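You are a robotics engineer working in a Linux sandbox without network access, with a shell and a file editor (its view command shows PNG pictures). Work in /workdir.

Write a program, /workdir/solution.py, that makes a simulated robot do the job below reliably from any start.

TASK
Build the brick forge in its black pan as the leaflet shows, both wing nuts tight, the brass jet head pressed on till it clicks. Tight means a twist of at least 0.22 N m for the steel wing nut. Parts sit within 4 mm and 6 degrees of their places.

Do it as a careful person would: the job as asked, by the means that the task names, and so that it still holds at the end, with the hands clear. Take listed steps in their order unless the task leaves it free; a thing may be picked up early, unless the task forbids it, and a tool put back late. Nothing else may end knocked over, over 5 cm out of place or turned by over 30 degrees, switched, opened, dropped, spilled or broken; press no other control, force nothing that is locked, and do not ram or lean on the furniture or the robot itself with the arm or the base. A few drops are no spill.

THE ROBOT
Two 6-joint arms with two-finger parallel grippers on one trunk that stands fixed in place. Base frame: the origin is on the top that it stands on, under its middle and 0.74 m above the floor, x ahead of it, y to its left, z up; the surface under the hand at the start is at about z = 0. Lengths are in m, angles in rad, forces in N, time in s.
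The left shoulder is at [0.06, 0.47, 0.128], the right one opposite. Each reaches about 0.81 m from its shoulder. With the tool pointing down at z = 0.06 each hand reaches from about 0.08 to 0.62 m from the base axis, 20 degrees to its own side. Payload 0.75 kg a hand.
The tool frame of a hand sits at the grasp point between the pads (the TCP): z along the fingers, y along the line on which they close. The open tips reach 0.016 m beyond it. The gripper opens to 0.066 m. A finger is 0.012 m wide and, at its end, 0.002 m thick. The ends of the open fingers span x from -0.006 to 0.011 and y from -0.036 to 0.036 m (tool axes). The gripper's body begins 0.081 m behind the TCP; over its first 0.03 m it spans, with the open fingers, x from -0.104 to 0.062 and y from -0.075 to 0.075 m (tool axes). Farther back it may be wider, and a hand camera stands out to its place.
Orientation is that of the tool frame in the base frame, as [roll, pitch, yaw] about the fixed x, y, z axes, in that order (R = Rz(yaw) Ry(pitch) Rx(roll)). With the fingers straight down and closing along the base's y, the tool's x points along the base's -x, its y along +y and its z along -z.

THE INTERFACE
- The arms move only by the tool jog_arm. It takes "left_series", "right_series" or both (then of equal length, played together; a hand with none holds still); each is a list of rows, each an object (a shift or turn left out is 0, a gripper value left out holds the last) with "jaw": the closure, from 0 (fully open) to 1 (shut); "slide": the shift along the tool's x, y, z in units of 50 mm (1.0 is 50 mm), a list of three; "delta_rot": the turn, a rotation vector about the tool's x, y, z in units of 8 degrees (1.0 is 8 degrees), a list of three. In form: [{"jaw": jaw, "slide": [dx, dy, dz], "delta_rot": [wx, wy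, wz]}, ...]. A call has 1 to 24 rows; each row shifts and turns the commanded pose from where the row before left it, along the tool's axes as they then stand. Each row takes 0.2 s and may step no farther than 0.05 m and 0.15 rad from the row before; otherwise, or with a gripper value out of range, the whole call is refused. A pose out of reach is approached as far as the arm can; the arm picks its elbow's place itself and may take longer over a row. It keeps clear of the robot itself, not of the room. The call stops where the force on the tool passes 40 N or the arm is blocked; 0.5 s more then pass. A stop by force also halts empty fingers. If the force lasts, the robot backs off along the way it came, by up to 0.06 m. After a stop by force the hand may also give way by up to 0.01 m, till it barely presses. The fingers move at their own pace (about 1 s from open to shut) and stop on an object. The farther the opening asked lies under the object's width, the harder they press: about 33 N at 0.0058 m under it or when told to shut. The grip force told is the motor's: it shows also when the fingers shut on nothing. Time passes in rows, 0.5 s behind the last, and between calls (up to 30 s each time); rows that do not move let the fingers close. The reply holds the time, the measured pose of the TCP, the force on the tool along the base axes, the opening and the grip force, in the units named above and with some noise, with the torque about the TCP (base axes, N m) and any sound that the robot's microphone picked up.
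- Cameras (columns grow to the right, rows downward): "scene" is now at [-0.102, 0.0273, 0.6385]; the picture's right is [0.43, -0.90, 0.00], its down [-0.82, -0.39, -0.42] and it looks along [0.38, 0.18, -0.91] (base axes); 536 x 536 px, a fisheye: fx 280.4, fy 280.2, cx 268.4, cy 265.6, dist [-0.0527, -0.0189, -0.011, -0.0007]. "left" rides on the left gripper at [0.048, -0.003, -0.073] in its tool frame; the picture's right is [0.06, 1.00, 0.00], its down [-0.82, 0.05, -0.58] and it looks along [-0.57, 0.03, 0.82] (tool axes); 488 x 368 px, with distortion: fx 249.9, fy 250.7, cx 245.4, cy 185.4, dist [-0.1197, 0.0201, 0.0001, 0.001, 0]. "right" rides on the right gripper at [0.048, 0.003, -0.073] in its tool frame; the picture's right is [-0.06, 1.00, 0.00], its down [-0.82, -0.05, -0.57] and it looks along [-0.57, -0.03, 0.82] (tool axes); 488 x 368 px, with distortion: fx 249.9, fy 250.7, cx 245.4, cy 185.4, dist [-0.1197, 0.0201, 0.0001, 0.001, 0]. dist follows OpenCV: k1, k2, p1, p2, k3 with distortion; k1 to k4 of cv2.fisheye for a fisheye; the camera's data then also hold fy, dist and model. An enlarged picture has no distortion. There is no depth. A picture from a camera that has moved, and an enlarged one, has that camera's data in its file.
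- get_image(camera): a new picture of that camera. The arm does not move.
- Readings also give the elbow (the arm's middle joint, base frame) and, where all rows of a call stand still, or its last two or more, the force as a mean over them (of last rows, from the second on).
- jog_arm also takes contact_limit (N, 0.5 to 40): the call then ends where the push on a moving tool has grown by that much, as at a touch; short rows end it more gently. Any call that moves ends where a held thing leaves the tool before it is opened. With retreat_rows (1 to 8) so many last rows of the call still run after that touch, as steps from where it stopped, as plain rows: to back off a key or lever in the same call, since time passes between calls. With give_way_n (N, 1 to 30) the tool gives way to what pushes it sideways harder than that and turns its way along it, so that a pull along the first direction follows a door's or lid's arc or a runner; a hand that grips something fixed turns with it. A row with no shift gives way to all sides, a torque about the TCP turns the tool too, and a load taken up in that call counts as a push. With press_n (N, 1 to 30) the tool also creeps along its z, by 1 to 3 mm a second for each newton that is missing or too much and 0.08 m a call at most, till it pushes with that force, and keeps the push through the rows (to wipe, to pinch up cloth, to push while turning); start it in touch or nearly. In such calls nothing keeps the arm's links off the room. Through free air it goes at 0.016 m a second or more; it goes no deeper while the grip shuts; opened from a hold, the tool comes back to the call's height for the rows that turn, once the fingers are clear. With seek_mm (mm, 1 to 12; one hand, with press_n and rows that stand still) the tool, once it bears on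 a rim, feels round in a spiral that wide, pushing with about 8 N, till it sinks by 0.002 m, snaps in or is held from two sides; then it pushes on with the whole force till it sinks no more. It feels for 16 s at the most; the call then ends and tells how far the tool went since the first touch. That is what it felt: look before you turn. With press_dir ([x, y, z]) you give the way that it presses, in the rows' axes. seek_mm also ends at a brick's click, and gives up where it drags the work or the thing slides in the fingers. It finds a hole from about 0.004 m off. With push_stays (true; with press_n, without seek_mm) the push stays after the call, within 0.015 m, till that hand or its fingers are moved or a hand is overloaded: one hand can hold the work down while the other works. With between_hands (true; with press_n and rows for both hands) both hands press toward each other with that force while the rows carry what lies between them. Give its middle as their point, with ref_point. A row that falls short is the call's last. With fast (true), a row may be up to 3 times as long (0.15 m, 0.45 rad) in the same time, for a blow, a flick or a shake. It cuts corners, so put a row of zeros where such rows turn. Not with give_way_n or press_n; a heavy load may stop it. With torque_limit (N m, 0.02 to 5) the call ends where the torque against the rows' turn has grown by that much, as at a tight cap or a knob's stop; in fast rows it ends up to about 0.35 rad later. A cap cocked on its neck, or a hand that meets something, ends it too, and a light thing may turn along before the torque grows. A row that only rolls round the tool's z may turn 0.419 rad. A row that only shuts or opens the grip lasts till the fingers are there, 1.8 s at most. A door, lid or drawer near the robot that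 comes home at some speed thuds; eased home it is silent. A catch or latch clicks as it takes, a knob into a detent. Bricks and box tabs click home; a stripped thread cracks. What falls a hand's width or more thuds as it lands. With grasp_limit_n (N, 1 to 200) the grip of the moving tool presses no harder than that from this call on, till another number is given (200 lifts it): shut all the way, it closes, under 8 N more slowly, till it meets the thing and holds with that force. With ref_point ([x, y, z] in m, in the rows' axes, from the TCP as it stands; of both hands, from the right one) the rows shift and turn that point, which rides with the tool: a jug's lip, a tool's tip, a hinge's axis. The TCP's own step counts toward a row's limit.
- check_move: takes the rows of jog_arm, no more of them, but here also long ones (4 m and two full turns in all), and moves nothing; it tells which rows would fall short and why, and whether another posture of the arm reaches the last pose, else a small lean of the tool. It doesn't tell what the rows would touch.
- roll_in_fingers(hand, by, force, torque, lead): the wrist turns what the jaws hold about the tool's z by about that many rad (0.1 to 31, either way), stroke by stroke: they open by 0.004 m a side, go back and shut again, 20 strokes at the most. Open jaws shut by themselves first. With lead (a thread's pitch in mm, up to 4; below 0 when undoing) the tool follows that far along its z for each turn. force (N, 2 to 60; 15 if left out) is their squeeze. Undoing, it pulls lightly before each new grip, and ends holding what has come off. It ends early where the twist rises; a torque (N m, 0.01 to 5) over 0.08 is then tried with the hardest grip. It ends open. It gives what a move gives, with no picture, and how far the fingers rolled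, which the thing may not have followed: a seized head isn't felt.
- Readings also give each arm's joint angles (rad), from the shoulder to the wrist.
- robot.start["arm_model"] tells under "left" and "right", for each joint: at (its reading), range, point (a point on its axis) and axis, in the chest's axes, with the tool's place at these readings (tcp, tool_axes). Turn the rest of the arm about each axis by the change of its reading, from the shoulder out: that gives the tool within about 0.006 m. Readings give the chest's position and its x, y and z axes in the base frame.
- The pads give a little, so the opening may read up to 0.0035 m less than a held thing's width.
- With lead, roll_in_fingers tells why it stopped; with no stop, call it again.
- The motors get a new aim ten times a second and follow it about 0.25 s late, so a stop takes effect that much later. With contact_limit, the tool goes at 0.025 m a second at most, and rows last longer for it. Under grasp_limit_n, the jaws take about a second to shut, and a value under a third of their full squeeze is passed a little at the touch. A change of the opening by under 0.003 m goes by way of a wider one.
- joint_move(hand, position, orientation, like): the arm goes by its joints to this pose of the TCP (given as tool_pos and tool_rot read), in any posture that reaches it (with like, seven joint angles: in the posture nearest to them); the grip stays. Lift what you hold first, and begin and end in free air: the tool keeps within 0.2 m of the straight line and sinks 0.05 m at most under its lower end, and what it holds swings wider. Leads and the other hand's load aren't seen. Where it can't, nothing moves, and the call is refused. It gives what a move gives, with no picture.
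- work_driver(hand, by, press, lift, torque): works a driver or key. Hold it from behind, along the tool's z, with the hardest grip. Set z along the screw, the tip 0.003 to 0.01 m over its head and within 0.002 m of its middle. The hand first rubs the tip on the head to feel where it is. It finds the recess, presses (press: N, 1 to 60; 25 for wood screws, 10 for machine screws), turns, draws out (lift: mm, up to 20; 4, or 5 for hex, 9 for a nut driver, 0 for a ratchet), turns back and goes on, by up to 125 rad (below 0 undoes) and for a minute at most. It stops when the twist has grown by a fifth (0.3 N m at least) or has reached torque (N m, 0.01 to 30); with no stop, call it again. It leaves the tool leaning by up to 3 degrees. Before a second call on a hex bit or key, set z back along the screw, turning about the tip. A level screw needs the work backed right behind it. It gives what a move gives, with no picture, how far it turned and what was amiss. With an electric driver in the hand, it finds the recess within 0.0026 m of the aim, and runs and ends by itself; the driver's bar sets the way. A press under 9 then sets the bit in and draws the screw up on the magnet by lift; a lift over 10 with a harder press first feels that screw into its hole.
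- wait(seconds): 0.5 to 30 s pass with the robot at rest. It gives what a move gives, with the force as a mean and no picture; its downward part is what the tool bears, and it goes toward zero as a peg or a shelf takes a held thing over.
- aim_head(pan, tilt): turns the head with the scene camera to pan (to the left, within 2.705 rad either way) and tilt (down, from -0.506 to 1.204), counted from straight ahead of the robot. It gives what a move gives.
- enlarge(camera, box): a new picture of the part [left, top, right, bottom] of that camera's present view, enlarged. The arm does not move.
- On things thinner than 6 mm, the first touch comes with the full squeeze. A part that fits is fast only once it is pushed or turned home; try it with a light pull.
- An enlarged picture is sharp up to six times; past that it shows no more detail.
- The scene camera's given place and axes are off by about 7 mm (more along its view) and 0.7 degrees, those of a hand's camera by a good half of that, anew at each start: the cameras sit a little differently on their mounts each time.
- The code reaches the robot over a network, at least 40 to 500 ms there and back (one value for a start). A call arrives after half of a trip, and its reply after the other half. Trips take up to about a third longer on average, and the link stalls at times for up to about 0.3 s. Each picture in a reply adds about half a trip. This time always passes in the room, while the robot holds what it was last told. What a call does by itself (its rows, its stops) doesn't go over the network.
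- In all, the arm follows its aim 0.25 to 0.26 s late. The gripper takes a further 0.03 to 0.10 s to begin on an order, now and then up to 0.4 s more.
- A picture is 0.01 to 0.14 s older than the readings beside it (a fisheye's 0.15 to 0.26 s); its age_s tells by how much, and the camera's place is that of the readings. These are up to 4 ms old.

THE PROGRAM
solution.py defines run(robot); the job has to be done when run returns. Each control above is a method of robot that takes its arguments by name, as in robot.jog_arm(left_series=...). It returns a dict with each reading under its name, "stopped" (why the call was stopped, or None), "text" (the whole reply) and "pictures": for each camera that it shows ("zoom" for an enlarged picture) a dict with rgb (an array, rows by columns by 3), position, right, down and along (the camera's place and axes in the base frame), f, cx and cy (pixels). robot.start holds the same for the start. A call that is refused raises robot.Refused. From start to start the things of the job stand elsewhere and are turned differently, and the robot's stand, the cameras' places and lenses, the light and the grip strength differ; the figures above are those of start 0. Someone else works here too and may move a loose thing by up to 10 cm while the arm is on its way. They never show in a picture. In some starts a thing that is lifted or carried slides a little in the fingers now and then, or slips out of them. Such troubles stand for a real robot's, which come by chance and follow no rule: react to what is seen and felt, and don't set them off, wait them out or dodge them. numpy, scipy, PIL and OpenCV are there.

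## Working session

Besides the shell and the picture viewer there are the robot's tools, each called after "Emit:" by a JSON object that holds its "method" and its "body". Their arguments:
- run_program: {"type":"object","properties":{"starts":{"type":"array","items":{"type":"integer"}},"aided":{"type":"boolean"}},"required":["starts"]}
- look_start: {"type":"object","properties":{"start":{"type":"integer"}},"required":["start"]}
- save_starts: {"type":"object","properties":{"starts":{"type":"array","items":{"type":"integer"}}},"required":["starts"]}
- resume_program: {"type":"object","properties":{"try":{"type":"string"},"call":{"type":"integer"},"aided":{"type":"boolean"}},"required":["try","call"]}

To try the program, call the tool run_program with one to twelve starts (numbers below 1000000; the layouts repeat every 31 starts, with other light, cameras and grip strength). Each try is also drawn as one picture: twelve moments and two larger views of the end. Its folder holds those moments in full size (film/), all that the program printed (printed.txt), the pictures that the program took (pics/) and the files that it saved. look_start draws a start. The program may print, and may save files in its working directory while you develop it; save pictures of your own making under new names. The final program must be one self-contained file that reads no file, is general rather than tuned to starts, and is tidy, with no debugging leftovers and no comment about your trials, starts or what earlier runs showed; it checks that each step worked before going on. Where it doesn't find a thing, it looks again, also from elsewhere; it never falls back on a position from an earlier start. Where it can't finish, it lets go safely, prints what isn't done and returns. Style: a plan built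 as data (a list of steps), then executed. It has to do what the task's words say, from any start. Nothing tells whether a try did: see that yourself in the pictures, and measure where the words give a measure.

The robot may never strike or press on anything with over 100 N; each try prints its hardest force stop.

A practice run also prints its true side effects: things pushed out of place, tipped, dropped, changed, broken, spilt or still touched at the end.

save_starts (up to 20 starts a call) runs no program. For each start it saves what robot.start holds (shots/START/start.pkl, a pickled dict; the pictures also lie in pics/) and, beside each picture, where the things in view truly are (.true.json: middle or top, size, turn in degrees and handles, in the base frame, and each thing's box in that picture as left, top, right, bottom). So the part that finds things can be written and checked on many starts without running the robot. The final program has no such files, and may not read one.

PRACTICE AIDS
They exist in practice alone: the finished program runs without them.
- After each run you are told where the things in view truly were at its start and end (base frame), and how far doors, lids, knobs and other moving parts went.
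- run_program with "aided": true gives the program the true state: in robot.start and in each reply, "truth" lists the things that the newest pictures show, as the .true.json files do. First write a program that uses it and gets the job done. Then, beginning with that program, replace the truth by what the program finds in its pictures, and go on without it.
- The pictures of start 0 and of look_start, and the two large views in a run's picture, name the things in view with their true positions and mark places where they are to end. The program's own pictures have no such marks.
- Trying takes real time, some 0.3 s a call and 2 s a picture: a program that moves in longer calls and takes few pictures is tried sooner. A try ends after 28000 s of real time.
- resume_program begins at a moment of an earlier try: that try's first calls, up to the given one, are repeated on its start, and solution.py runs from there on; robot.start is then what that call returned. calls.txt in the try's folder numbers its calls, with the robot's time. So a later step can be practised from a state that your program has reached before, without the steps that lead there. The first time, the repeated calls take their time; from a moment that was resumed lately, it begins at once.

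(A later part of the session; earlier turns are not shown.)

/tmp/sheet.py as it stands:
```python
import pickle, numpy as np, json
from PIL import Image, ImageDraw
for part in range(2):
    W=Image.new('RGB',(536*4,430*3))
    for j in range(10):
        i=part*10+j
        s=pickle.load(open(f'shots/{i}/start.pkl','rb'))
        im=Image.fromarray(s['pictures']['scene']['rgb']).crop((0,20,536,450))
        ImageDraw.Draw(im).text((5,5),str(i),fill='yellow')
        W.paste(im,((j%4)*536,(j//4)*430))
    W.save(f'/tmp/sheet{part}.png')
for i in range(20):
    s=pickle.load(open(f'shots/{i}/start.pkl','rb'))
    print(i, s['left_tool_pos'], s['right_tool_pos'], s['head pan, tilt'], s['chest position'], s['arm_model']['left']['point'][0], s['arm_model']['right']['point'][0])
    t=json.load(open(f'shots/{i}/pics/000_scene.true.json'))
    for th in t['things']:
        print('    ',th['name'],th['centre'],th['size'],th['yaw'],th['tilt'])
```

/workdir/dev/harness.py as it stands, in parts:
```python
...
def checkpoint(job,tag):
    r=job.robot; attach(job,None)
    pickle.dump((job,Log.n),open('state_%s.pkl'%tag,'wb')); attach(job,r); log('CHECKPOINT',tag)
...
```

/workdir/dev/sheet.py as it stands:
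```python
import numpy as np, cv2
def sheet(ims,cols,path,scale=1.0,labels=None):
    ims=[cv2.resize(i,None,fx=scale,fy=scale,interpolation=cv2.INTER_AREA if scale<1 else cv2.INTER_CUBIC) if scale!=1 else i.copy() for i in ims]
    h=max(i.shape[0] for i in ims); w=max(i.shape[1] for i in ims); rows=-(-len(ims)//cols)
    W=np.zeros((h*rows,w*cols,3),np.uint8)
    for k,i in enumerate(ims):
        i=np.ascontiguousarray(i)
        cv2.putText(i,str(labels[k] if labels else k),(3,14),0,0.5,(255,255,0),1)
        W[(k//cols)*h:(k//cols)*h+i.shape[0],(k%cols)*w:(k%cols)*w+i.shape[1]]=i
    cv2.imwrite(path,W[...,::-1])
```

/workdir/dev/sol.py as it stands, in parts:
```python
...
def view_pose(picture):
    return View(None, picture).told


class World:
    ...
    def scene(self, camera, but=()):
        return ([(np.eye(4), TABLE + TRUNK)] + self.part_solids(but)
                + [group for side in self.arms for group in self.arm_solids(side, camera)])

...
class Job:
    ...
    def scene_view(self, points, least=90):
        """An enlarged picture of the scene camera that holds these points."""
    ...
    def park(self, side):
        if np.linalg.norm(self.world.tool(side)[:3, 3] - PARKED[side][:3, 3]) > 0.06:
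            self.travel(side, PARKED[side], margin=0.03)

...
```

```bash
cd /workdir; ls runs/007_start32/pics; cat runs/007_start32/solution.py; cat runs/007_start32/pics/$(ls runs/007_start32/pics | grep zoom.json | head -1); python3 - <<'EOF'
import json,glob,numpy as np
pts={}
for s in range(20):
    for t in json.load(open(f'/workdir/shots/{s}/pics/000_scene.true.json'))['things']:
        pts.setdefault(t['name'],[]).append(t['centre'][:2]+[t['yaw']])
for k,v in pts.items():
    v=np.array(v); print(k,len(v),v.min(0),v.max(0))
EOF
python3 -c "
import cv2,glob,sys; sys.path.insert(0,'dev')
from sheet import sheet
fs=[sorted(glob.glob('runs/007_start%d/pics/*scene.png'%s))[-1] for s in (32,33,34,35,37,39)]
sheet([cv2.imread(f)[60:400,...,::-1] for f in fs],3,'/tmp/a.png')"
```

```text
000_left.json
000_left.png
000_right.json
000_right.png
000_scene.json
000_scene.png
005_scene.json
005_scene.png
006_zoom.json
006_zoom.png
007_zoom.json
007_zoom.png
008_zoom.json
008_zoom.png
009_zoom.json
009_zoom.png
010_zoom.json
010_zoom.png
import sys,time; sys.path.insert(0,'/workdir/dev')
from kin0 import *
def inv(T): return pose(T[:3,:3].T,-T[:3,:3].T@T[:3,3])
def run(robot):
    log=[]; t0=time.time()
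    def rec(tag,r,**k):
        log.append(dict(tag=tag,r=r,**k)); return r
    rec('start',robot.start)
    jm(robot,'left',tool([0.2,0.70,0.3],60)); jm(robot,'right',tool([0.2,-0.70,0.3],-60))
    rec('head',robot.aim_head(pan=0,tilt=1.1))
    rec('pic',robot.get_image(camera='scene'))
    for b in ([70,120,240,290],[183,120,353,290],[296,120,466,290],[110,200,290,380],[246,200,426,380]):
        rec('pic',robot.enlarge(camera='scene',box=b))
    K=Kin(robot.start,'left'); T=tool([0.35,0.03,0.2],0,25)
    r=jm(robot,'left',T); q0=K.ik(T,read(r,'left')[1]); Tc=T
    w=np.radians([.3,1.6,1.0,.4,.6,.6])
    for a in (-2,-2,-1.5,-1,-.5,0,0,.5,0,-.5,-1,-1.5,1,1,1):
        Tn=K.fk(q0+a*w); D=inv(Tc)@Tn; Tc=Tn
        r=robot.jog_arm(left_series=[dict(slide=list(D[:3,3]/.05),delta_rot=list(np.degrees(Rot.from_matrix(D[:3,:3]).as_rotvec())/8))])
        Tm,q=read(r,'left'); q=K.ik(Tm,q)
        print(r['time_s'],a,'q',np.round(np.degrees(q-q0),2),'lag',np.round(np.degrees(q0+a*w-q),2),r['left_contact_force'])
    r=robot.wait(seconds=5); Tm,q=read(r,'left'); q=K.ik(Tm,q); print(r['time_s'],a,'q',np.round(np.degrees(q-q0),2))
    print(t0,time.time())
    pickle.dump(log,open('log.pkl','wb'))
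{"position": [-0.0931, -0.0001, 0.641], "right": [-0.0014, -1.0, 0.0], "down": [-0.8904, 0.0013, -0.4551], "along": [0.4551, -0.0006, -0.8904], "f": 529.9, "cx": 589.9, "cy": 455.0, "age_s": 0.218}orange hearth tile 20 [ 1.15e-01 -6.10e-02 -1.73e+02] [  0.554   0.409 163.   ]
back wall brick 20 [ 1.55e-01  2.40e-02 -1.75e+02] [  0.597   0.433 178.   ]
long wall brick 40 [ 3.40e-02  7.10e-02 -1.76e+02] [  0.601   0.517 178.   ]
orange door brick 20 [ 6.30e-02 -4.75e-01 -1.71e+02] [4.36e-01 1.30e-01 1.79e+02]
forge roof 20 [   0.331   -0.41  -170.   ] [ 4.07e-01 -1.34e-01  1.76e+02]
burner tube 20 [-4.00e-03 -5.36e-01 -1.74e+02] [ 4.28e-01 -1.55e-01  1.78e+02]
steel wing nut 40 [ 2.70e-02 -8.00e-02 -1.79e+02] [  0.614   0.437 166.   ]
brass jet head 20 [ 4.40e-02 -4.94e-01 -1.73e+02] [ 4.04e-01 -4.00e-02  1.37e+02]
leaflet 18 [  0.578  -0.359 -95.   ] [  0.631  -0.215 -86.   ]
```

View /tmp/a.png

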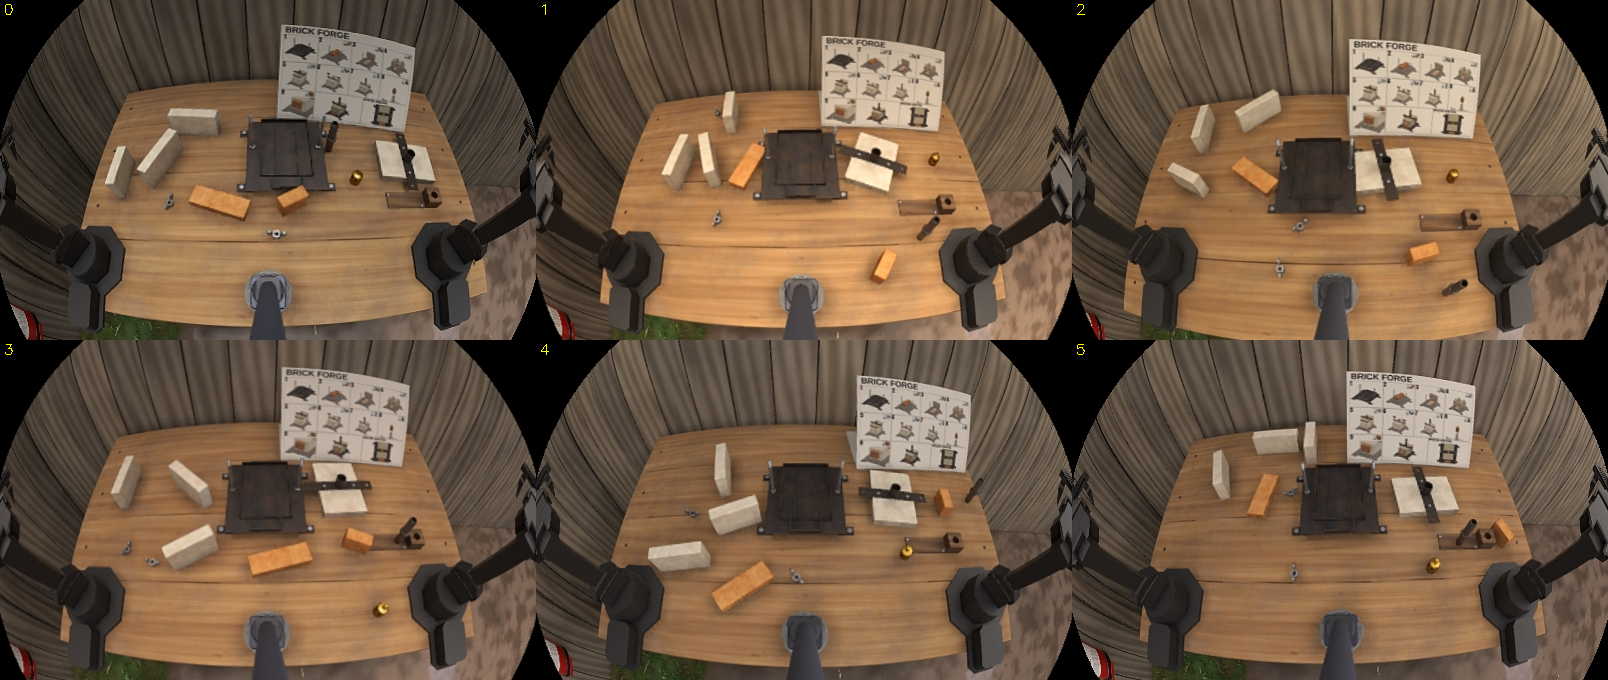

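```bash
cd /workdir; cat > solution.py <<'EOF'
import sys; sys.path.insert(0,'/workdir/dev')
from harness import *
@guarded
def run(robot):
    job=Job(robot); w=job.world
    robot.aim_head(pan=0,tilt=1.1)
    for s in job.arms: job.park(s)
    w.head=view_pose(robot.get_image(camera='scene')['pictures']['scene'])
    views=[]
    for xs in ((.27,.66),(-.04,.3)):
        for ys in ((.17,.57),(-.22,.22),(-.57,-.17)):
            views.append(job.scene_view(np.array(list(itertools.product(xs,ys,(0,.09))))))
    job.views=views; job.truth=robot.truth
    checkpoint(job,'survey')
    print([(round(v.f),v.centre.round().tolist()) for v in views])
EOF
```

```text
(no output)
```

Emit:
{"method": "run_program", "body": {"starts": [62,63,64,65,66,67,68,69,70,71], "aided": true}}

```text
start 62: the program ran to its end; ended at 8 s after 10 calls; force stops 0; side effects: none; picture: runs/019_start62/film.png
truly, at the start (base frame, m): orange hearth tile middle [0.443, 0.178, 0.013], turned 71.0 degrees; back wall brick middle [0.579, 0.315, 0.043], turned -83.0 degrees; long wall brick middle [0.308, 0.299, 0.043], turned -101.0 degrees; long wall brick middle [0.291, 0.393, 0.043], turned -93.0 degrees; orange door brick middle [0.165, 0.109, 0.028], turned 103.0 degrees; forge roof middle [0.355, -0.26, 0.031], turned 173.0 degrees; burner tube middle [0.168, -0.312, 0.058], turned -127.0 degrees; steel wing nut middle [0.117, 0.005, 0.013], turned 21.0 degrees; steel wing nut middle [0.027, 0.262, 0.013], turned -72.0 degrees; brass jet head middle [0.233, -0.058, 0.027], turned -38.0 degrees; leaflet middle [0.601, -0.355, 0.133], turned -91.0 degrees
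truly, at the end (base frame, m): orange hearth tile middle [0.443, 0.178, 0.013], turned 71.0 degrees; back wall brick middle [0.579, 0.315, 0.043], turned -83.0 degrees; long wall brick middle [0.308, 0.299, 0.043], turned -101.0 degrees; long wall brick middle [0.291, 0.393, 0.043], turned -93.0 degrees; orange door brick middle [0.165, 0.109, 0.028], turned 103.0 degrees; forge roof middle [0.355, -0.26, 0.031], turned 173.0 degrees; burner tube middle [0.168, -0.312, 0.058], turned -127.0 degrees; steel wing nut middle [0.117, 0.005, 0.013], turned 21.0 degrees; steel wing nut middle [0.027, 0.262, 0.013], turned -72.0 degrees; brass jet head middle [0.233, -0.058, 0.027], turned -38.0 degrees; leaflet middle [0.601, -0.355, 0.133], turned -91.0 degrees
[(546, [619.0, 486.0]), (629, [266.0, 467.0]), (548, [-84.0, 484.0]), (496, [638.0, 166.0]), (548, [268.0, 183.0]), (496, [-102.0, 166.0])]
cpu 0 sim 7 calls 10

start 63: the program ran to its end; ended at 26 s after 15 calls; force stops 0; side effects: none; picture: runs/019_start63/film.png
truly, at the start (base frame, m): orange hearth tile middle [0.228, 0.119, 0.013], turned -18.0 degrees; back wall brick middle [0.314, 0.414, 0.043], turned -2.0 degrees; long wall brick middle [0.352, 0.29, 0.043], turned -116.0 degrees; long wall brick middle [0.481, 0.213, 0.043], turned -9.0 degrees; orange door brick middle [0.222, -0.06, 0.028], turned 118.0 degrees; forge roof middle [0.358, -0.41, 0.031], turned 176.0 degrees; burner tube middle [0.399, -0.174, 0.058], turned -79.0 degrees; steel wing nut middle [0.144, -0.02, 0.013], turned 84.0 degrees; steel wing nut middle [0.23, 0.254, 0.013], turned -15.0 degrees; brass jet head middle [0.295, -0.236, 0.027], turned -169.0 degrees; leaflet middle [0.599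, -0.248, 0.133], turned -95.0 degrees
truly, at the end (base frame, m): orange hearth tile middle [0.228, 0.119, 0.013], turned -18.0 degrees; back wall brick middle [0.314, 0.414, 0.043], turned -2.0 degrees; long wall brick middle [0.352, 0.29, 0.043], turned -116.0 degrees; long wall brick middle [0.481, 0.213, 0.043], turned -9.0 degrees; orange door brick middle [0.222, -0.06, 0.028], turned 118.0 degrees; forge roof middle [0.358, -0.41, 0.031], turned 176.0 degrees; burner tube middle [0.399, -0.174, 0.058], turned -79.0 degrees; steel wing nut middle [0.144, -0.02, 0.013], turned 84.0 degrees; steel wing nut middle [0.23, 0.254, 0.013], turned -15.0 degrees; brass jet head middle [0.295, -0.236, 0.027], turned -169.0 degrees
[(546, [619.0, 486.0]), (629, [266.0, 467.0]), (548, [-84.0, 484.0]), (496, [638.0, 166.0]), (548, [268.0, 183.0]), (496, [-102.0, 166.0])]
cpu 1 sim 24 calls 15

start 64: the program ran to its end; ended at 31 s after 15 calls; force stops 0; side effects: none; picture: runs/019_start64/film.png
truly, at the start (base frame, m): orange hearth tile middle [0.37, 0.148, 0.012], turned -113.0 degrees; back wall brick middle [0.575, 0.227, 0.043], turned -175.0 degrees; long wall brick middle [0.376, 0.262, 0.043], turned 109.0 degrees; long wall brick middle [0.376, 0.36, 0.043], turned -98.0 degrees; orange door brick middle [0.063, -0.194, 0.028], turned 149.0 degrees; forge roof middle [0.383, -0.214, 0.031], turned 68.0 degrees; burner tube middle [0.145, -0.318, 0.058], turned 54.0 degrees; steel wing nut middle [0.202, 0.22, 0.013], turned 166.0 degrees; steel wing nut middle [0.614, 0.289, 0.013], turned 19.0 degrees; brass jet head middle [0.397, -0.421, 0.027], turned -173.0 degrees; leaflet middle [0.631, -0.279, 0.133], turned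 -89.0 degrees
truly, at the end (base frame, m): orange hearth tile middle [0.37, 0.148, 0.012], turned -113.0 degrees; back wall brick middle [0.575, 0.227, 0.043], turned -175.0 degrees; long wall brick middle [0.376, 0.262, 0.043], turned 109.0 degrees; long wall brick middle [0.376, 0.36, 0.043], turned -98.0 degrees; orange door brick middle [0.063, -0.194, 0.028], turned 149.0 degrees; forge roof middle [0.383, -0.214, 0.031], turned 68.0 degrees; burner tube middle [0.145, -0.318, 0.058], turned 54.0 degrees; steel wing nut middle [0.202, 0.22, 0.013], turned 166.0 degrees; steel wing nut middle [0.614, 0.289, 0.013], turned 19.0 degrees; brass jet head middle [0.397, -0.421, 0.027], turned -173.0 degrees
[(546, [619.0, 486.0]), (632, [268.0, 468.0]), (546, [-84.0, 485.0]), (496, [638.0, 166.0]), (548, [268.0, 183.0]), (496, [-102.0, 166.0])]
cpu 1 sim 28 calls 15

start 65: the program ran to its end; ended at 14 s after 11 calls; force stops 0; side effects: none; picture: runs/019_start65/film.png
truly, at the start (base frame, m): orange hearth tile middle [0.324, 0.228, 0.013], turned -36.0 degrees; back wall brick middle [0.299, 0.433, 0.043], turned -114.0 degrees; long wall brick middle [0.503, 0.44, 0.043], turned -85.0 degrees; long wall brick middle [0.56, 0.251, 0.043], turned 40.0 degrees; orange door brick middle [0.092, -0.207, 0.028], turned 103.0 degrees; forge roof middle [0.341, -0.134, 0.031], turned 8.0 degrees; burner tube middle [-0.004, -0.269, 0.058], turned -126.0 degrees; steel wing nut middle [0.173, 0.087, 0.013], turned 129.0 degrees; steel wing nut middle [0.062, 0.131, 0.013], turned -172.0 degrees; brass jet head middle [0.323, -0.336, 0.027], turned 13.0 degrees; leaflet middle [0.578, -0.249, 0.133], turned -88.0 degrees
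truly, at the end (base frame, m): orange hearth tile middle [0.324, 0.228, 0.013], turned -36.0 degrees; back wall brick middle [0.299, 0.433, 0.043], turned -114.0 degrees; long wall brick middle [0.503, 0.44, 0.043], turned -85.0 degrees; long wall brick middle [0.56, 0.251, 0.043], turned 40.0 degrees; orange door brick middle [0.092, -0.207, 0.028], turned 103.0 degrees; forge roof middle [0.341, -0.134, 0.031], turned 8.0 degrees; burner tube middle [-0.004, -0.269, 0.058], turned -126.0 degrees; steel wing nut middle [0.173, 0.087, 0.013], turned 129.0 degrees; steel wing nut middle [0.062, 0.131, 0.013], turned -172.0 degrees; brass jet head middle [0.323, -0.336, 0.027], turned 13.0 degrees; leaflet middle [0.578, -0.249, 0.133], turned -88.0 degrees
[(546, [619.0, 486.0]), (631, [268.0, 469.0]), (546, [-84.0, 485.0]), (496, [638.0, 166.0]), (548, [268.0, 183.0]), (496, [-102.0, 166.0])]
cpu 0 sim 12 calls 11

start 66: the program ran to its end; ended at 28 s after 16 calls; force stops 0; side effects: none; picture: runs/019_start66/film.png
truly, at the start (base frame, m): orange hearth tile middle [0.184, -0.034, 0.013], turned -165.0 degrees; back wall brick middle [0.201, 0.18, 0.043], turned -61.0 degrees; long wall brick middle [0.403, 0.211, 0.043], turned 136.0 degrees; long wall brick middle [0.433, 0.429, 0.043], turned -92.0 degrees; orange door brick middle [0.225, -0.232, 0.028], turned 70.0 degrees; forge roof middle [0.407, -0.212, 0.031], turned -85.0 degrees; burner tube middle [0.235, -0.362, 0.064], turned 114.0 degrees; steel wing nut middle [0.178, 0.293, 0.013], turned -105.0 degrees; steel wing nut middle [0.215, 0.381, 0.013], turned 150.0 degrees; brass jet head middle [0.044, -0.272, 0.027], turned -67.0 degrees; leaflet middle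 [0.621, -0.259, 0.133], turned -90.0 degrees
truly, at the end (base frame, m): orange hearth tile middle [0.184, -0.034, 0.013], turned -165.0 degrees; back wall brick middle [0.201, 0.18, 0.043], turned -61.0 degrees; long wall brick middle [0.403, 0.211, 0.043], turned 136.0 degrees; long wall brick middle [0.433, 0.429, 0.043], turned -92.0 degrees; orange door brick middle [0.225, -0.232, 0.028], turned 70.0 degrees; forge roof middle [0.407, -0.212, 0.031], turned -85.0 degrees; burner tube middle [0.235, -0.362, 0.064], turned 114.0 degrees; steel wing nut middle [0.178, 0.293, 0.013], turned -105.0 degrees; steel wing nut middle [0.215, 0.381, 0.013], turned 150.0 degrees; brass jet head middle [0.044, -0.272, 0.027], turned -67.0 degrees
[(546, [619.0, 486.0]), (632, [268.0, 468.0]), (548, [-84.0, 484.0]), (496, [638.0, 166.0]), (548, [268.0, 183.0]), (496, [-102.0, 166.0])]
cpu 1 sim 27 calls 16

start 67: the program ran to its end; ended at 25 s after 15 calls; force stops 0; side effects: none; picture: runs/019_start67/film.png
truly, at the start (base frame, m): orange hearth tile middle [0.166, 0.28, 0.013], turned -34.0 degrees; back wall brick middle [0.559, 0.112, 0.043], turned 172.0 degrees; long wall brick middle [0.357, 0.244, 0.043], turned -94.0 degrees; long wall brick middle [0.311, 0.406, 0.043], turned -176.0 degrees; orange door brick middle [0.146, 0.13, 0.028], turned -135.0 degrees; forge roof middle [0.385, -0.334, 0.031], turned -95.0 degrees; burner tube middle [0.225, -0.179, 0.058], turned -57.0 degrees; steel wing nut middle [0.104, -0.01, 0.013], turned 47.0 degrees; steel wing nut middle [0.183, -0.064, 0.013], turned -104.0 degrees; brass jet head middle [0.139, -0.174, 0.027], turned 43.0 degrees
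truly, at the end (base frame, m): orange hearth tile middle [0.166, 0.28, 0.013], turned -34.0 degrees; back wall brick middle [0.559, 0.112, 0.043], turned 172.0 degrees; long wall brick middle [0.357, 0.244, 0.043], turned -94.0 degrees; long wall brick middle [0.311, 0.406, 0.043], turned -176.0 degrees; orange door brick middle [0.146, 0.13, 0.028], turned -135.0 degrees; forge roof middle [0.385, -0.334, 0.031], turned -95.0 degrees; burner tube middle [0.225, -0.179, 0.058], turned -57.0 degrees; steel wing nut middle [0.104, -0.01, 0.013], turned 47.0 degrees; steel wing nut middle [0.183, -0.064, 0.013], turned -104.0 degrees; brass jet head middle [0.139, -0.174, 0.027], turned 43.0 degrees; leaflet middle [0.62, -0.392, 0.133], turned -90.0 degrees
[(546, [619.0, 486.0]), (629, [269.0, 467.0]), (546, [-84.0, 485.0]), (496, [638.0, 166.0]), (548, [268.0, 183.0]), (500, [-102.0, 166.0])]
cpu 1 sim 24 calls 15

start 68: the program ran to its end; ended at 20 s after 14 calls; force stops 0; side effects: none; picture: runs/019_start68/film.png
truly, at the start (base frame, m): orange hearth tile middle [0.115, 0.148, 0.013], turned -144.0 degrees; back wall brick middle [0.296, 0.18, 0.043], turned -69.0 degrees; long wall brick middle [0.175, 0.317, 0.043], turned -172.0 degrees; long wall brick middle [0.467, 0.247, 0.043], turned -79.0 degrees; orange door brick middle [0.367, -0.414, 0.028], turned 179.0 degrees; forge roof middle [0.386, -0.251, 0.031], turned 86.0 degrees; burner tube middle [0.403, -0.536, 0.058], turned 177.0 degrees; steel wing nut middle [0.328, 0.323, 0.013], turned 79.0 degrees; steel wing nut middle [0.141, 0.02, 0.013], turned 41.0 degrees; brass jet head middle [0.201, -0.257, 0.03], turned -22.0 degrees; leaflet middle [0.612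, -0.359, 0.133], turned -86.0 degrees
truly, at the end (base frame, m): orange hearth tile middle [0.115, 0.148, 0.013], turned -144.0 degrees; back wall brick middle [0.296, 0.18, 0.043], turned -69.0 degrees; long wall brick middle [0.175, 0.317, 0.043], turned -172.0 degrees; long wall brick middle [0.467, 0.247, 0.043], turned -79.0 degrees; orange door brick middle [0.367, -0.414, 0.028], turned 179.0 degrees; forge roof middle [0.386, -0.251, 0.031], turned 86.0 degrees; burner tube middle [0.403, -0.536, 0.058], turned 177.0 degrees; steel wing nut middle [0.328, 0.323, 0.013], turned 79.0 degrees; steel wing nut middle [0.141, 0.02, 0.013], turned 41.0 degrees; brass jet head middle [0.201, -0.257, 0.03], turned -22.0 degrees; leaflet middle [0.612, -0.359, 0.133], turned -86.0 degrees
[(546, [619.0, 486.0]), (627, [269.0, 468.0]), (543, [-84.0, 488.0]), (498, [638.0, 168.0]), (548, [268.0, 184.0]), (502, [-102.0, 169.0])]
cpu 1 sim 19 calls 14

start 69: the program ran to its end; ended at 33 s after 15 calls; force stops 0; side effects: none; picture: runs/019_start69/film.png
truly, at the start (base frame, m): orange hearth tile middle [0.192, 0.243, 0.013], turned 135.0 degrees; back wall brick middle [0.333, 0.292, 0.043], turned 103.0 degrees; long wall brick middle [0.136, 0.073, 0.043], turned 41.0 degrees; long wall brick middle [0.476, 0.209, 0.043], turned -129.0 degrees; orange door brick middle [0.195, -0.056, 0.028], turned 53.0 degrees; forge roof middle [0.366, -0.247, 0.031], turned -80.0 degrees; burner tube middle [0.338, -0.461, 0.058], turned -88.0 degrees; steel wing nut middle [0.564, 0.359, 0.013], turned 146.0 degrees; steel wing nut middle [0.472, 0.358, 0.013], turned 138.0 degrees; brass jet head middle [0.134, -0.218, 0.027], turned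 -129.0 degrees; leaflet middle [0.617, -0.215, 0.133], turned -88.0 degrees
truly, at the end (base frame, m): orange hearth tile middle [0.192, 0.243, 0.013], turned 135.0 degrees; back wall brick middle [0.333, 0.292, 0.043], turned 103.0 degrees; long wall brick middle [0.136, 0.073, 0.043], turned 41.0 degrees; long wall brick middle [0.476, 0.209, 0.043], turned -129.0 degrees; orange door brick middle [0.195, -0.056, 0.028], turned 53.0 degrees; forge roof middle [0.366, -0.247, 0.031], turned -80.0 degrees; burner tube middle [0.338, -0.461, 0.058], turned -88.0 degrees; steel wing nut middle [0.564, 0.359, 0.013], turned 146.0 degrees; steel wing nut middle [0.472, 0.358, 0.013], turned 138.0 degrees; brass jet head middle [0.134, -0.218, 0.027], turned -129.0 degrees
[(546, [619.0, 486.0]), (631, [268.0, 469.0]), (546, [-84.0, 485.0]), (496, [638.0, 166.0]), (548, [268.0, 183.0]), (496, [-102.0, 166.0])]
cpu 1 sim 28 calls 15

start 70: the program ran to its end; ended at 29 s after 15 calls; force stops 0; side effects: none; picture: runs/019_start70/film.png
truly, at the start (base frame, m): orange hearth tile middle [0.396, 0.222, 0.013], turned 78.0 degrees; back wall brick middle [0.585, 0.089, 0.043], turned 1.0 degrees; long wall brick middle [0.601, 0.205, 0.043], turned 178.0 degrees; long wall brick middle [0.471, 0.374, 0.043], turned 106.0 degrees; orange door brick middle [0.248, -0.475, 0.028], turned -153.0 degrees; forge roof middle [0.385, -0.252, 0.031], turned 5.0 degrees; burner tube middle [0.228, -0.329, 0.064], turned -174.0 degrees; steel wing nut middle [0.403, 0.141, 0.013], turned 119.0 degrees; steel wing nut middle [0.15, 0.113, 0.013], turned -179.0 degrees; brass jet head middle [0.159, -0.237, 0.027], turned -5.0 degrees; leaflet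 middle [0.617, -0.239, 0.133], turned -91.0 degrees
truly, at the end (base frame, m): orange hearth tile middle [0.396, 0.222, 0.013], turned 78.0 degrees; back wall brick middle [0.585, 0.089, 0.043], turned 1.0 degrees; long wall brick middle [0.601, 0.205, 0.043], turned 178.0 degrees; long wall brick middle [0.471, 0.374, 0.043], turned 106.0 degrees; orange door brick middle [0.248, -0.475, 0.028], turned -153.0 degrees; forge roof middle [0.385, -0.252, 0.031], turned 5.0 degrees; burner tube middle [0.228, -0.329, 0.064], turned -174.0 degrees; steel wing nut middle [0.403, 0.141, 0.013], turned 119.0 degrees; steel wing nut middle [0.15, 0.113, 0.013], turned -179.0 degrees; brass jet head middle [0.159, -0.237, 0.027], turned -5.0 degrees
[(546, [619.0, 486.0]), (631, [268.0, 469.0]), (546, [-84.0, 485.0]), (496, [638.0, 166.0]), (548, [268.0, 184.0]), (496, [-102.0, 166.0])]
cpu 1 sim 27 calls 15

start 71: the program ran to its end; ended at 27 s after 15 calls; force stops 0; side effects: none; picture: runs/019_start71/film.png
truly, at the start (base frame, m): orange hearth tile middle [0.454, 0.228, 0.013], turned 90.0 degrees; back wall brick middle [0.155, 0.041, 0.043], turned 72.0 degrees; long wall brick middle [0.243, 0.26, 0.043], turned -81.0 degrees; long wall brick middle [0.535, 0.368, 0.043], turned 92.0 degrees; orange door brick middle [0.064, -0.212, 0.028], turned -1.0 degrees; forge roof middle [0.356, -0.144, 0.031], turned 167.0 degrees; burner tube middle [0.181, -0.206, 0.058], turned 60.0 degrees; steel wing nut middle [0.327, 0.385, 0.013], turned -71.0 degrees; steel wing nut middle [0.162, 0.374, 0.013], turned -156.0 degrees; brass jet head middle [0.178, -0.059, 0.027], turned 114.0 degrees
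truly, at the end (base frame, m): orange hearth tile middle [0.454, 0.228, 0.013], turned 90.0 degrees; back wall brick middle [0.155, 0.041, 0.043], turned 72.0 degrees; long wall brick middle [0.243, 0.26, 0.043], turned -81.0 degrees; long wall brick middle [0.535, 0.368, 0.043], turned 92.0 degrees; orange door brick middle [0.064, -0.212, 0.028], turned -1.0 degrees; forge roof middle [0.356, -0.144, 0.031], turned 167.0 degrees; burner tube middle [0.181, -0.206, 0.058], turned 60.0 degrees; steel wing nut middle [0.327, 0.385, 0.013], turned -71.0 degrees; steel wing nut middle [0.162, 0.374, 0.013], turned -156.0 degrees; brass jet head middle [0.178, -0.059, 0.027], turned 114.0 degrees; leaflet middle [0.611, -0.325, 0.133], turned -90.0 degrees
[(549, [620.0, 484.0]), (632, [268.0, 466.0]), (548, [-84.0, 484.0]), (496, [638.0, 166.0]), (548, [268.0, 183.0]), (496, [-102.0, 166.0])]
cpu 1 sim 25 calls 15
```

```bash
cd /workdir; cat dev/build.sh; wc -l src/*.py dev/*.py; cat src/p0_head.py src/p1_shapes.py
```

```text
#!/bin/bash
cd /workdir/src; cat p[0-9]*.py > /workdir/dev/sol.py
   100 src/p0_head.py
   179 src/p1_shapes.py
   154 src/p2_see.py
   143 src/p3_arm.py
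   163 src/p4_world.py
   114 src/p5_route.py
   259 src/p7_job.py
    55 dev/ba0.py
    59 dev/ba0b.py
    57 dev/ba1.py
    57 dev/ba2.py
    57 dev/ba3.py
    32 dev/dv.py
    20 dev/g2.py
    11 dev/grid.py
    66 dev/harness.py
    36 dev/kfit.py
    38 dev/kin0.py
    20 dev/run_first5.py
    10 dev/sheet.py
  1112 dev/sol.py
    14 dev/t1.py
    22 dev/t2.py
     9 dev/t3.py
     9 dev/t4.py
     7 dev/t5.py
    11 dev/t6.py
    16 dev/t7.py
   146 dev/vis0.py
    11 dev/vs.py
  2987 total
"""Builds the brick forge in its pan, in the order of the leaflet.

One Kalman filter keeps the poses of all parts together with the errors of the
arms and cameras.  It is fed by fitting edge models of the parts to enlarged
pictures.  The job is the list PLAN; each step is checked before the next one.
Lengths are in m and angles in rad unless a name says otherwise.
"""
import itertools
from collections import namedtuple

import cv2
import numpy as np
from scipy.spatial import ConvexHull
from scipy.spatial.transform import Rotation

cv2.setNumThreads(1)
DEG = np.pi / 180
X, Y, Z = np.eye(3)


class Trouble(Exception):
    """An attempt did not work; it may be made again."""


# ---------------------------------------------------------------- rigid motions

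def rot(vector):
    return Rotation.from_rotvec(np.asarray(vector, float)).as_matrix()


def rotvec(R):
    return Rotation.from_matrix(R).as_rotvec()


def pose(R=np.eye(3), p=(0, 0, 0)):
    """Homogeneous transform; stacks of rotations or points give a stack."""
    R, p = np.asarray(R, float), np.asarray(p, float)
    T = np.zeros(np.broadcast_shapes(R.shape[:-2], p.shape[:-1]) + (4, 4))
    T[..., :3, :3], T[..., :3, 3], T[..., 3, 3] = R, p, 1
    return T


def shift(x=0.0, y=0.0, z=0.0):
    return pose(p=(x, y, z))


def turn(axis, angle):
    return pose(rot(np.multiply.outer(angle, axis)))


def planar(x, y, yaw, z=0.0):
    return pose(rot(yaw * Z), (x, y, z))


def inv(T):
    Rt = np.swapaxes(T[..., :3, :3], -1, -2)
    return pose(Rt, -(Rt @ T[..., :3, 3:])[..., 0])


def apply(T, points):
    return np.asarray(points) @ np.swapaxes(T[..., :3, :3], -1, -2) + (T[:3, 3] if T.ndim == 2 else T[:, None, :3, 3])


def twist(x):
    return pose(rot(x[3:]), x[:3])


def untwist(T):
    return np.r_[T[:3, 3], rotvec(T[:3, :3])]


def adjoint(T):
    """Carries a small motion (shift, turn) from the frame T to its parent frame."""
    R, A = T[:3, :3], np.zeros((6, 6))
    A[:3, :3] = A[3:, 3:] = R
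    A[:3, 3:] = np.cross(T[:3, 3], R.T).T
    return A


def unit(v):
    return v / (np.linalg.norm(v, axis=-1, keepdims=True) + 1e-12)


def wrap(angle, period=2 * np.pi):
    return (angle + period / 2) % period - period / 2


def heading(T):
    return np.arctan2(T[1, 0], T[0, 0])


def tilt(T):
    return np.arccos(np.clip(T[2, 2], -1, 1))


def spread(shift_mm, turn_deg):
    """Covariance of a small motion from standard deviations (one for all axes, or three)."""
    return np.diag(np.r_[np.ones(3) * shift_mm * 1e-3, np.ones(3) * turn_deg * DEG] ** 2)


# ---------------------------------------------------------------- shapes

COLOURS = dict(wood=(190, 135, 80), orange=(228, 140, 62), white=(215, 200, 172), black=(62, 54, 50),
               steel=(160, 158, 160), brass=(190, 135, 25), iron=(74, 60, 52), hole=(30, 24, 20),
               finger=(32, 28, 25), paper=(170, 165, 160), room=(110, 100, 88))


def features(rgb):
    """Brightness and two colour ratios on a log scale, so that steps do not depend on exposure."""
    log = np.log(np.asarray(rgb, np.float32) + 12)
    r, g, b = log[..., 0], log[..., 1], log[..., 2]
    return np.stack([(r + g + b) / 3, 1.5 * (r - b), 2.0 * (r - g)], -1)


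class Solid:
    """A convex piece.  Without a colour it only hides things; weight is the trust in its edges."""

    def __init__(self, points, colour=None, weight=1.0, rounding=0.0, radius=None):
        points = np.asarray(points, float)
        hull = ConvexHull(points)
        faces = hull.equations
        self.colour = np.full(3, np.nan) if colour is None else features(COLOURS[colour])
        self.weight, self.rounding, self.radius = weight if colour else 0.0, rounding, radius
        self.matt = colour != 'brass'       # highlights hide the creases of a shiny piece
        self.planes = faces[np.unique(np.round(faces, 5) + 0.0, axis=0, return_index=True)[1]]
        self.triangles = points[hull.simplices]
        i, k = np.nonzero(hull.neighbors > np.arange(len(faces))[:, None])
        n1, n2 = faces[i, :3], faces[hull.neighbors[i, k], :3]
        edges = np.stack([self.triangles[i, (k + 1) % 3], self.triangles[i, (k + 2) % 3], n1, n2])
        self.edges = edges[:, (n1 * n2).sum(1) < 0.9999]
        self.middle, self.half = (points.max(0) + points.min(0)) / 2, np.ptp(points, axis=0) / 2
        self.reach = np.linalg.norm(points - self.middle, axis=1).max()

    def hit(self, origin, rays):
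        """Indices of the rays that meet the solid, their lengths and the normals met."""
        c = self.middle - origin
        k = np.flatnonzero(c @ c - (rays @ c) ** 2 < self.reach ** 2)
        slope = rays[k] @ self.planes[:, :3].T
        t = -(self.planes[:, :3] @ origin + self.planes[:, 3]) / np.where(slope == 0, 1e-12, slope)
        entries = np.where(slope < 0, t, -np.inf)
        near = entries.max(1)
        ok = (near > 0) & (near < np.where(slope >= 0, t, np.inf).min(1))
        return k[ok], near[ok], self.planes[entries[ok].argmax(1), :3]

    def gap(self, points):
        """Distance of points from the solid, never overstated; below zero inside it."""
        d = np.abs(points - self.middle)
        if self.radius:
            d = np.stack([np.hypot(d[:, 0], d[:, 1]) - self.radius, d[:, 2] - self.half[2]], 1)
        else:
            d = d - self.half
        outline = np.linalg.norm(np.maximum(d, 0), axis=1) + np.minimum(d.max(1), 0)
        if self.radius:
            return outline
        return np.maximum(outline, (points @ self.planes[:, :3].T + self.planes[:, 3]).max(1))

    def skin(self, step):
        points = []
        for a, b, c in self.triangles:
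            n = int(np.linalg.norm([a - b, b - c, c - a], axis=1).max() / step * 1.5) + 1
            u, v = np.nonzero(np.add.outer(np.arange(n + 1), np.arange(n + 1)) <= n)
            points.append(a + np.outer(u / n, b - a) + np.outer(v / n, c - a))
        points = np.vstack([self.edges[0], self.edges[1]] + points)
        return points[np.unique(np.round(points / step), axis=0, return_index=True)[1]]


def box(xs, ys, zs, *look, **options):
    return Solid(list(itertools.product(xs, ys, zs)), *look, **options)


def lathe(profile, colour=None, weight=1.0, at=(0, 0), sides=24, phase=0.0):
    angles = phase + np.arange(sides) * 2 * np.pi / sides
    points = [(at[0] + r * np.cos(a), at[1] + r * np.sin(a), z) for r, z in profile for a in angles]
    return Solid(points, colour, weight, radius=max(r for r, _ in profile))


def cylinder(r, z0, z1, *look, **options):
    return lathe([(r, z0), (r, z1)], *look, **options)


def slices(*levels):
    return [(x, y, z) for z, xs, ys in levels for x in xs for y in ys]


def brick(sx, sy, sz, colour):
    levels = ((0.0015, 0), (0.0003, 0.004), (0.0003, sz))
    corners = [(a * (sx / 2 - inset), b * (sy / 2 - inset), z) for inset, z in levels for a in (-1, 1) for b in (-1, 1)]
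    return [Solid(corners, colour, rounding=0.0017)]


FLOOR_Z = 0.028     # top of the pan's plate
ROOF_Z = 0.113      # top of the walls
STRAP_Z = 0.0255    # top of the roof's strap over the roof's underside
COLLAR_Z = 0.061
ROD_Y, ROD_Z = 0.089, 0.1515
PITCH = 0.00125
FLANGE_Z, TUBE_Z = 0.052, 0.115
HUB_R, HUB_Z = 0.0093, 0.0132


def pan_shape():
    """The pan; its origin is on the table between the rods and its x points to the back."""
    def rim(xs, ys, top):
        return box(xs, ys, (FLOOR_Z, top), 'black', 0.3)

    solids = [box((-0.1346, 0.097), (-0.104, 0.104), (FLOOR_Z - 0.003, FLOOR_Z), 'black'),
              rim((0.093, 0.096), (-0.0674, 0.0674), 0.0432), rim((-0.0955, -0.0925), (-0.0674, 0.0674), 0.0355),
              rim((-0.132, -0.129), (-0.0395, 0.0395), 0.038)]
    for s in (-1, 1):
        solids += [lathe([(0.004, FLOOR_Z), (0.004, ROD_Z - 0.001), (0.003, ROD_Z)], 'steel', at=(0, s * ROD_Y), sides=16),
                   cylinder(0.0068, FLOOR_Z, FLOOR_Z + 0.006, 'steel', 0.4, at=(0, s * ROD_Y), sides=6, phase=np.pi / 2),
                   rim((-0.0955, 0.096), (s * 0.0644, s * 0.0674), 0.0432),
                   rim((-0.0925, 0.0588), (s * 0.0275, s * 0.0305), 0.0315),
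                   rim((-0.132, -0.0955), (s * 0.0365, s * 0.0395), 0.038)]
        for x in (-0.1113, 0.0737):
            solids += [box((x - 0.0123, x + 0.0123), (s * 0.08, s * 0.1282), (0, 0.0028), 'black'),
                       cylinder(0.0068, 0.0028, 0.0088, 'steel', 0.4, at=(x, s * 0.1163), sides=6)]
    return solids


def nut_shape():
    wing = [(0.008, 0.0035), (0.0213, 0.0085), (0.0236, 0.0225), (0.0215, 0.025), (0.0145, 0.025), (0.008, HUB_Z)]
    return [cylinder(HUB_R, 0, HUB_Z, 'steel'), cylinder(0.0053, HUB_Z, HUB_Z + 1e-4, 'hole')] + [
        Solid([(s * x, y, z) for x, z in wing for y in (-0.00225, 0.00225)], 'steel') for s in (-1, 1)]


SHAPES = dict(
    pan=pan_shape(),
    tile=brick(0.15, 0.052, 0.025, 'orange'),
    back=brick(0.126, 0.032, 0.085, 'white'),
    wall=brick(0.15, 0.032, 0.085, 'white'),
    door=brick(0.07, 0.032, 0.055, 'orange'),
    roof=[box((-0.0915, 0.0915), (-0.0627, 0.0627), (0, 0.025), 'white', rounding=0.0005),
          box((-0.0163, 0.0163), (-0.1035, 0.1035), (0.0225, STRAP_Z), 'iron'),
          cylinder(0.0142, STRAP_Z, COLLAR_Z, 'iron')],
    nut=nut_shape(),
    tube=[lathe([(0.0095, 0), (0.0104, 0.002), (0.0104, TUBE_Z - 0.0032), (0.009, TUBE_Z)], 'iron'),
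          cylinder(0.0145, FLANGE_Z, 0.0585, 'iron')],
    jet=[lathe([(0.0144, 0), (0.015, 0.0006), (0.0148, 0.033), (0.013, 0.0368), (0.0048, 0.0388)], 'brass'),
         lathe([(0.0048, 0.038), (0.0048, 0.0435), (0.0034, 0.0448)], 'brass'), cylinder(0.0034, 0.044, 0.054, 'brass')],
    leaflet=[Solid([(x, y, z) for x, z in ((-0.0965, 0), (0.0965, 0), (0, 0.265)) for y in (-0.21, 0.21)], 'paper')],
    holder=[box((-0.025, 0.025), (-0.085, 0.085), (0, 0.006), 'iron'),
            box((-0.025, 0.025), (-0.085, -0.03), (0.006, 0.04), 'iron')])

SHOULDERS = dict(left=np.array([0.06, 0.47, 0.128]), right=np.array([0.06, -0.47, 0.128]))
TABLE = [box((-0.15, 0.72), (-0.62, 0.62), (-0.03, 0), 'wood', 0)]
TRUNK = [cylinder(0.06, 0, 0.03, sides=8), Solid(slices((0, (-0.03, 0.035), (-0.03, 0.03)), (0.4, (-0.14, -0.08), (-0.03, 0.03))))]
TRUNK += [cylinder(r, 0, top, at=p[:2], sides=8) for p in SHOULDERS.values() for r, top in ((0.115, 0.025), (0.075, 0.16))]


def finger_shape(s):
    """One finger in the tool's axes, with its pad at y = 0."""
    tip = (0.016, (-0.003, 0.009), (0, s * 0.001))
    middle = (-0.032, (-0.025, 0.020), (s * 0.004, s * 0.025))
    root = (-0.055, (-0.032, 0.028), (s * 0.008, s * 0.028))
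    carriage = (-0.075, (-0.03, 0.026), (s * 0.008, s * 0.04))
    return [Solid(slices(tip, middle), 'finger'), Solid(slices(middle, root)), Solid(slices(root, carriage))]


FINGERS = {s: finger_shape(s) for s in (-1, 1)}
PALM = [box((-0.026, 0.018), (-0.076, 0.076), (-0.102, -0.071)), box((-0.042, 0.022), (-0.032, 0.032), (-0.22, -0.1)),
        box((-0.12, -0.035), (-0.03, 0.03), (-0.15, -0.095))]
LENS = [box((0.018, 0.061), (-0.014, 0.014), (-0.09, -0.066))]
LINK = [box((-0.035, 0.035), (-0.045, 0.045), (-0.02, 0.32))]


def skin(solids, step):
    return np.vstack([solid.skin(step) for solid in solids])


FINGER_SKINS = {s: skin(FINGERS[s], 0.007) for s in FINGERS}
PALM_SKIN = skin(PALM + LENS, 0.016)
SKINS = {kind: skin(solids, 0.01) for kind, solids in SHAPES.items() if kind not in ('pan', 'leaflet', 'holder')}


def finger_points(opening):
    return np.vstack([points + s * opening / 2 * Y for s, points in FINGER_SKINS.items()])
```

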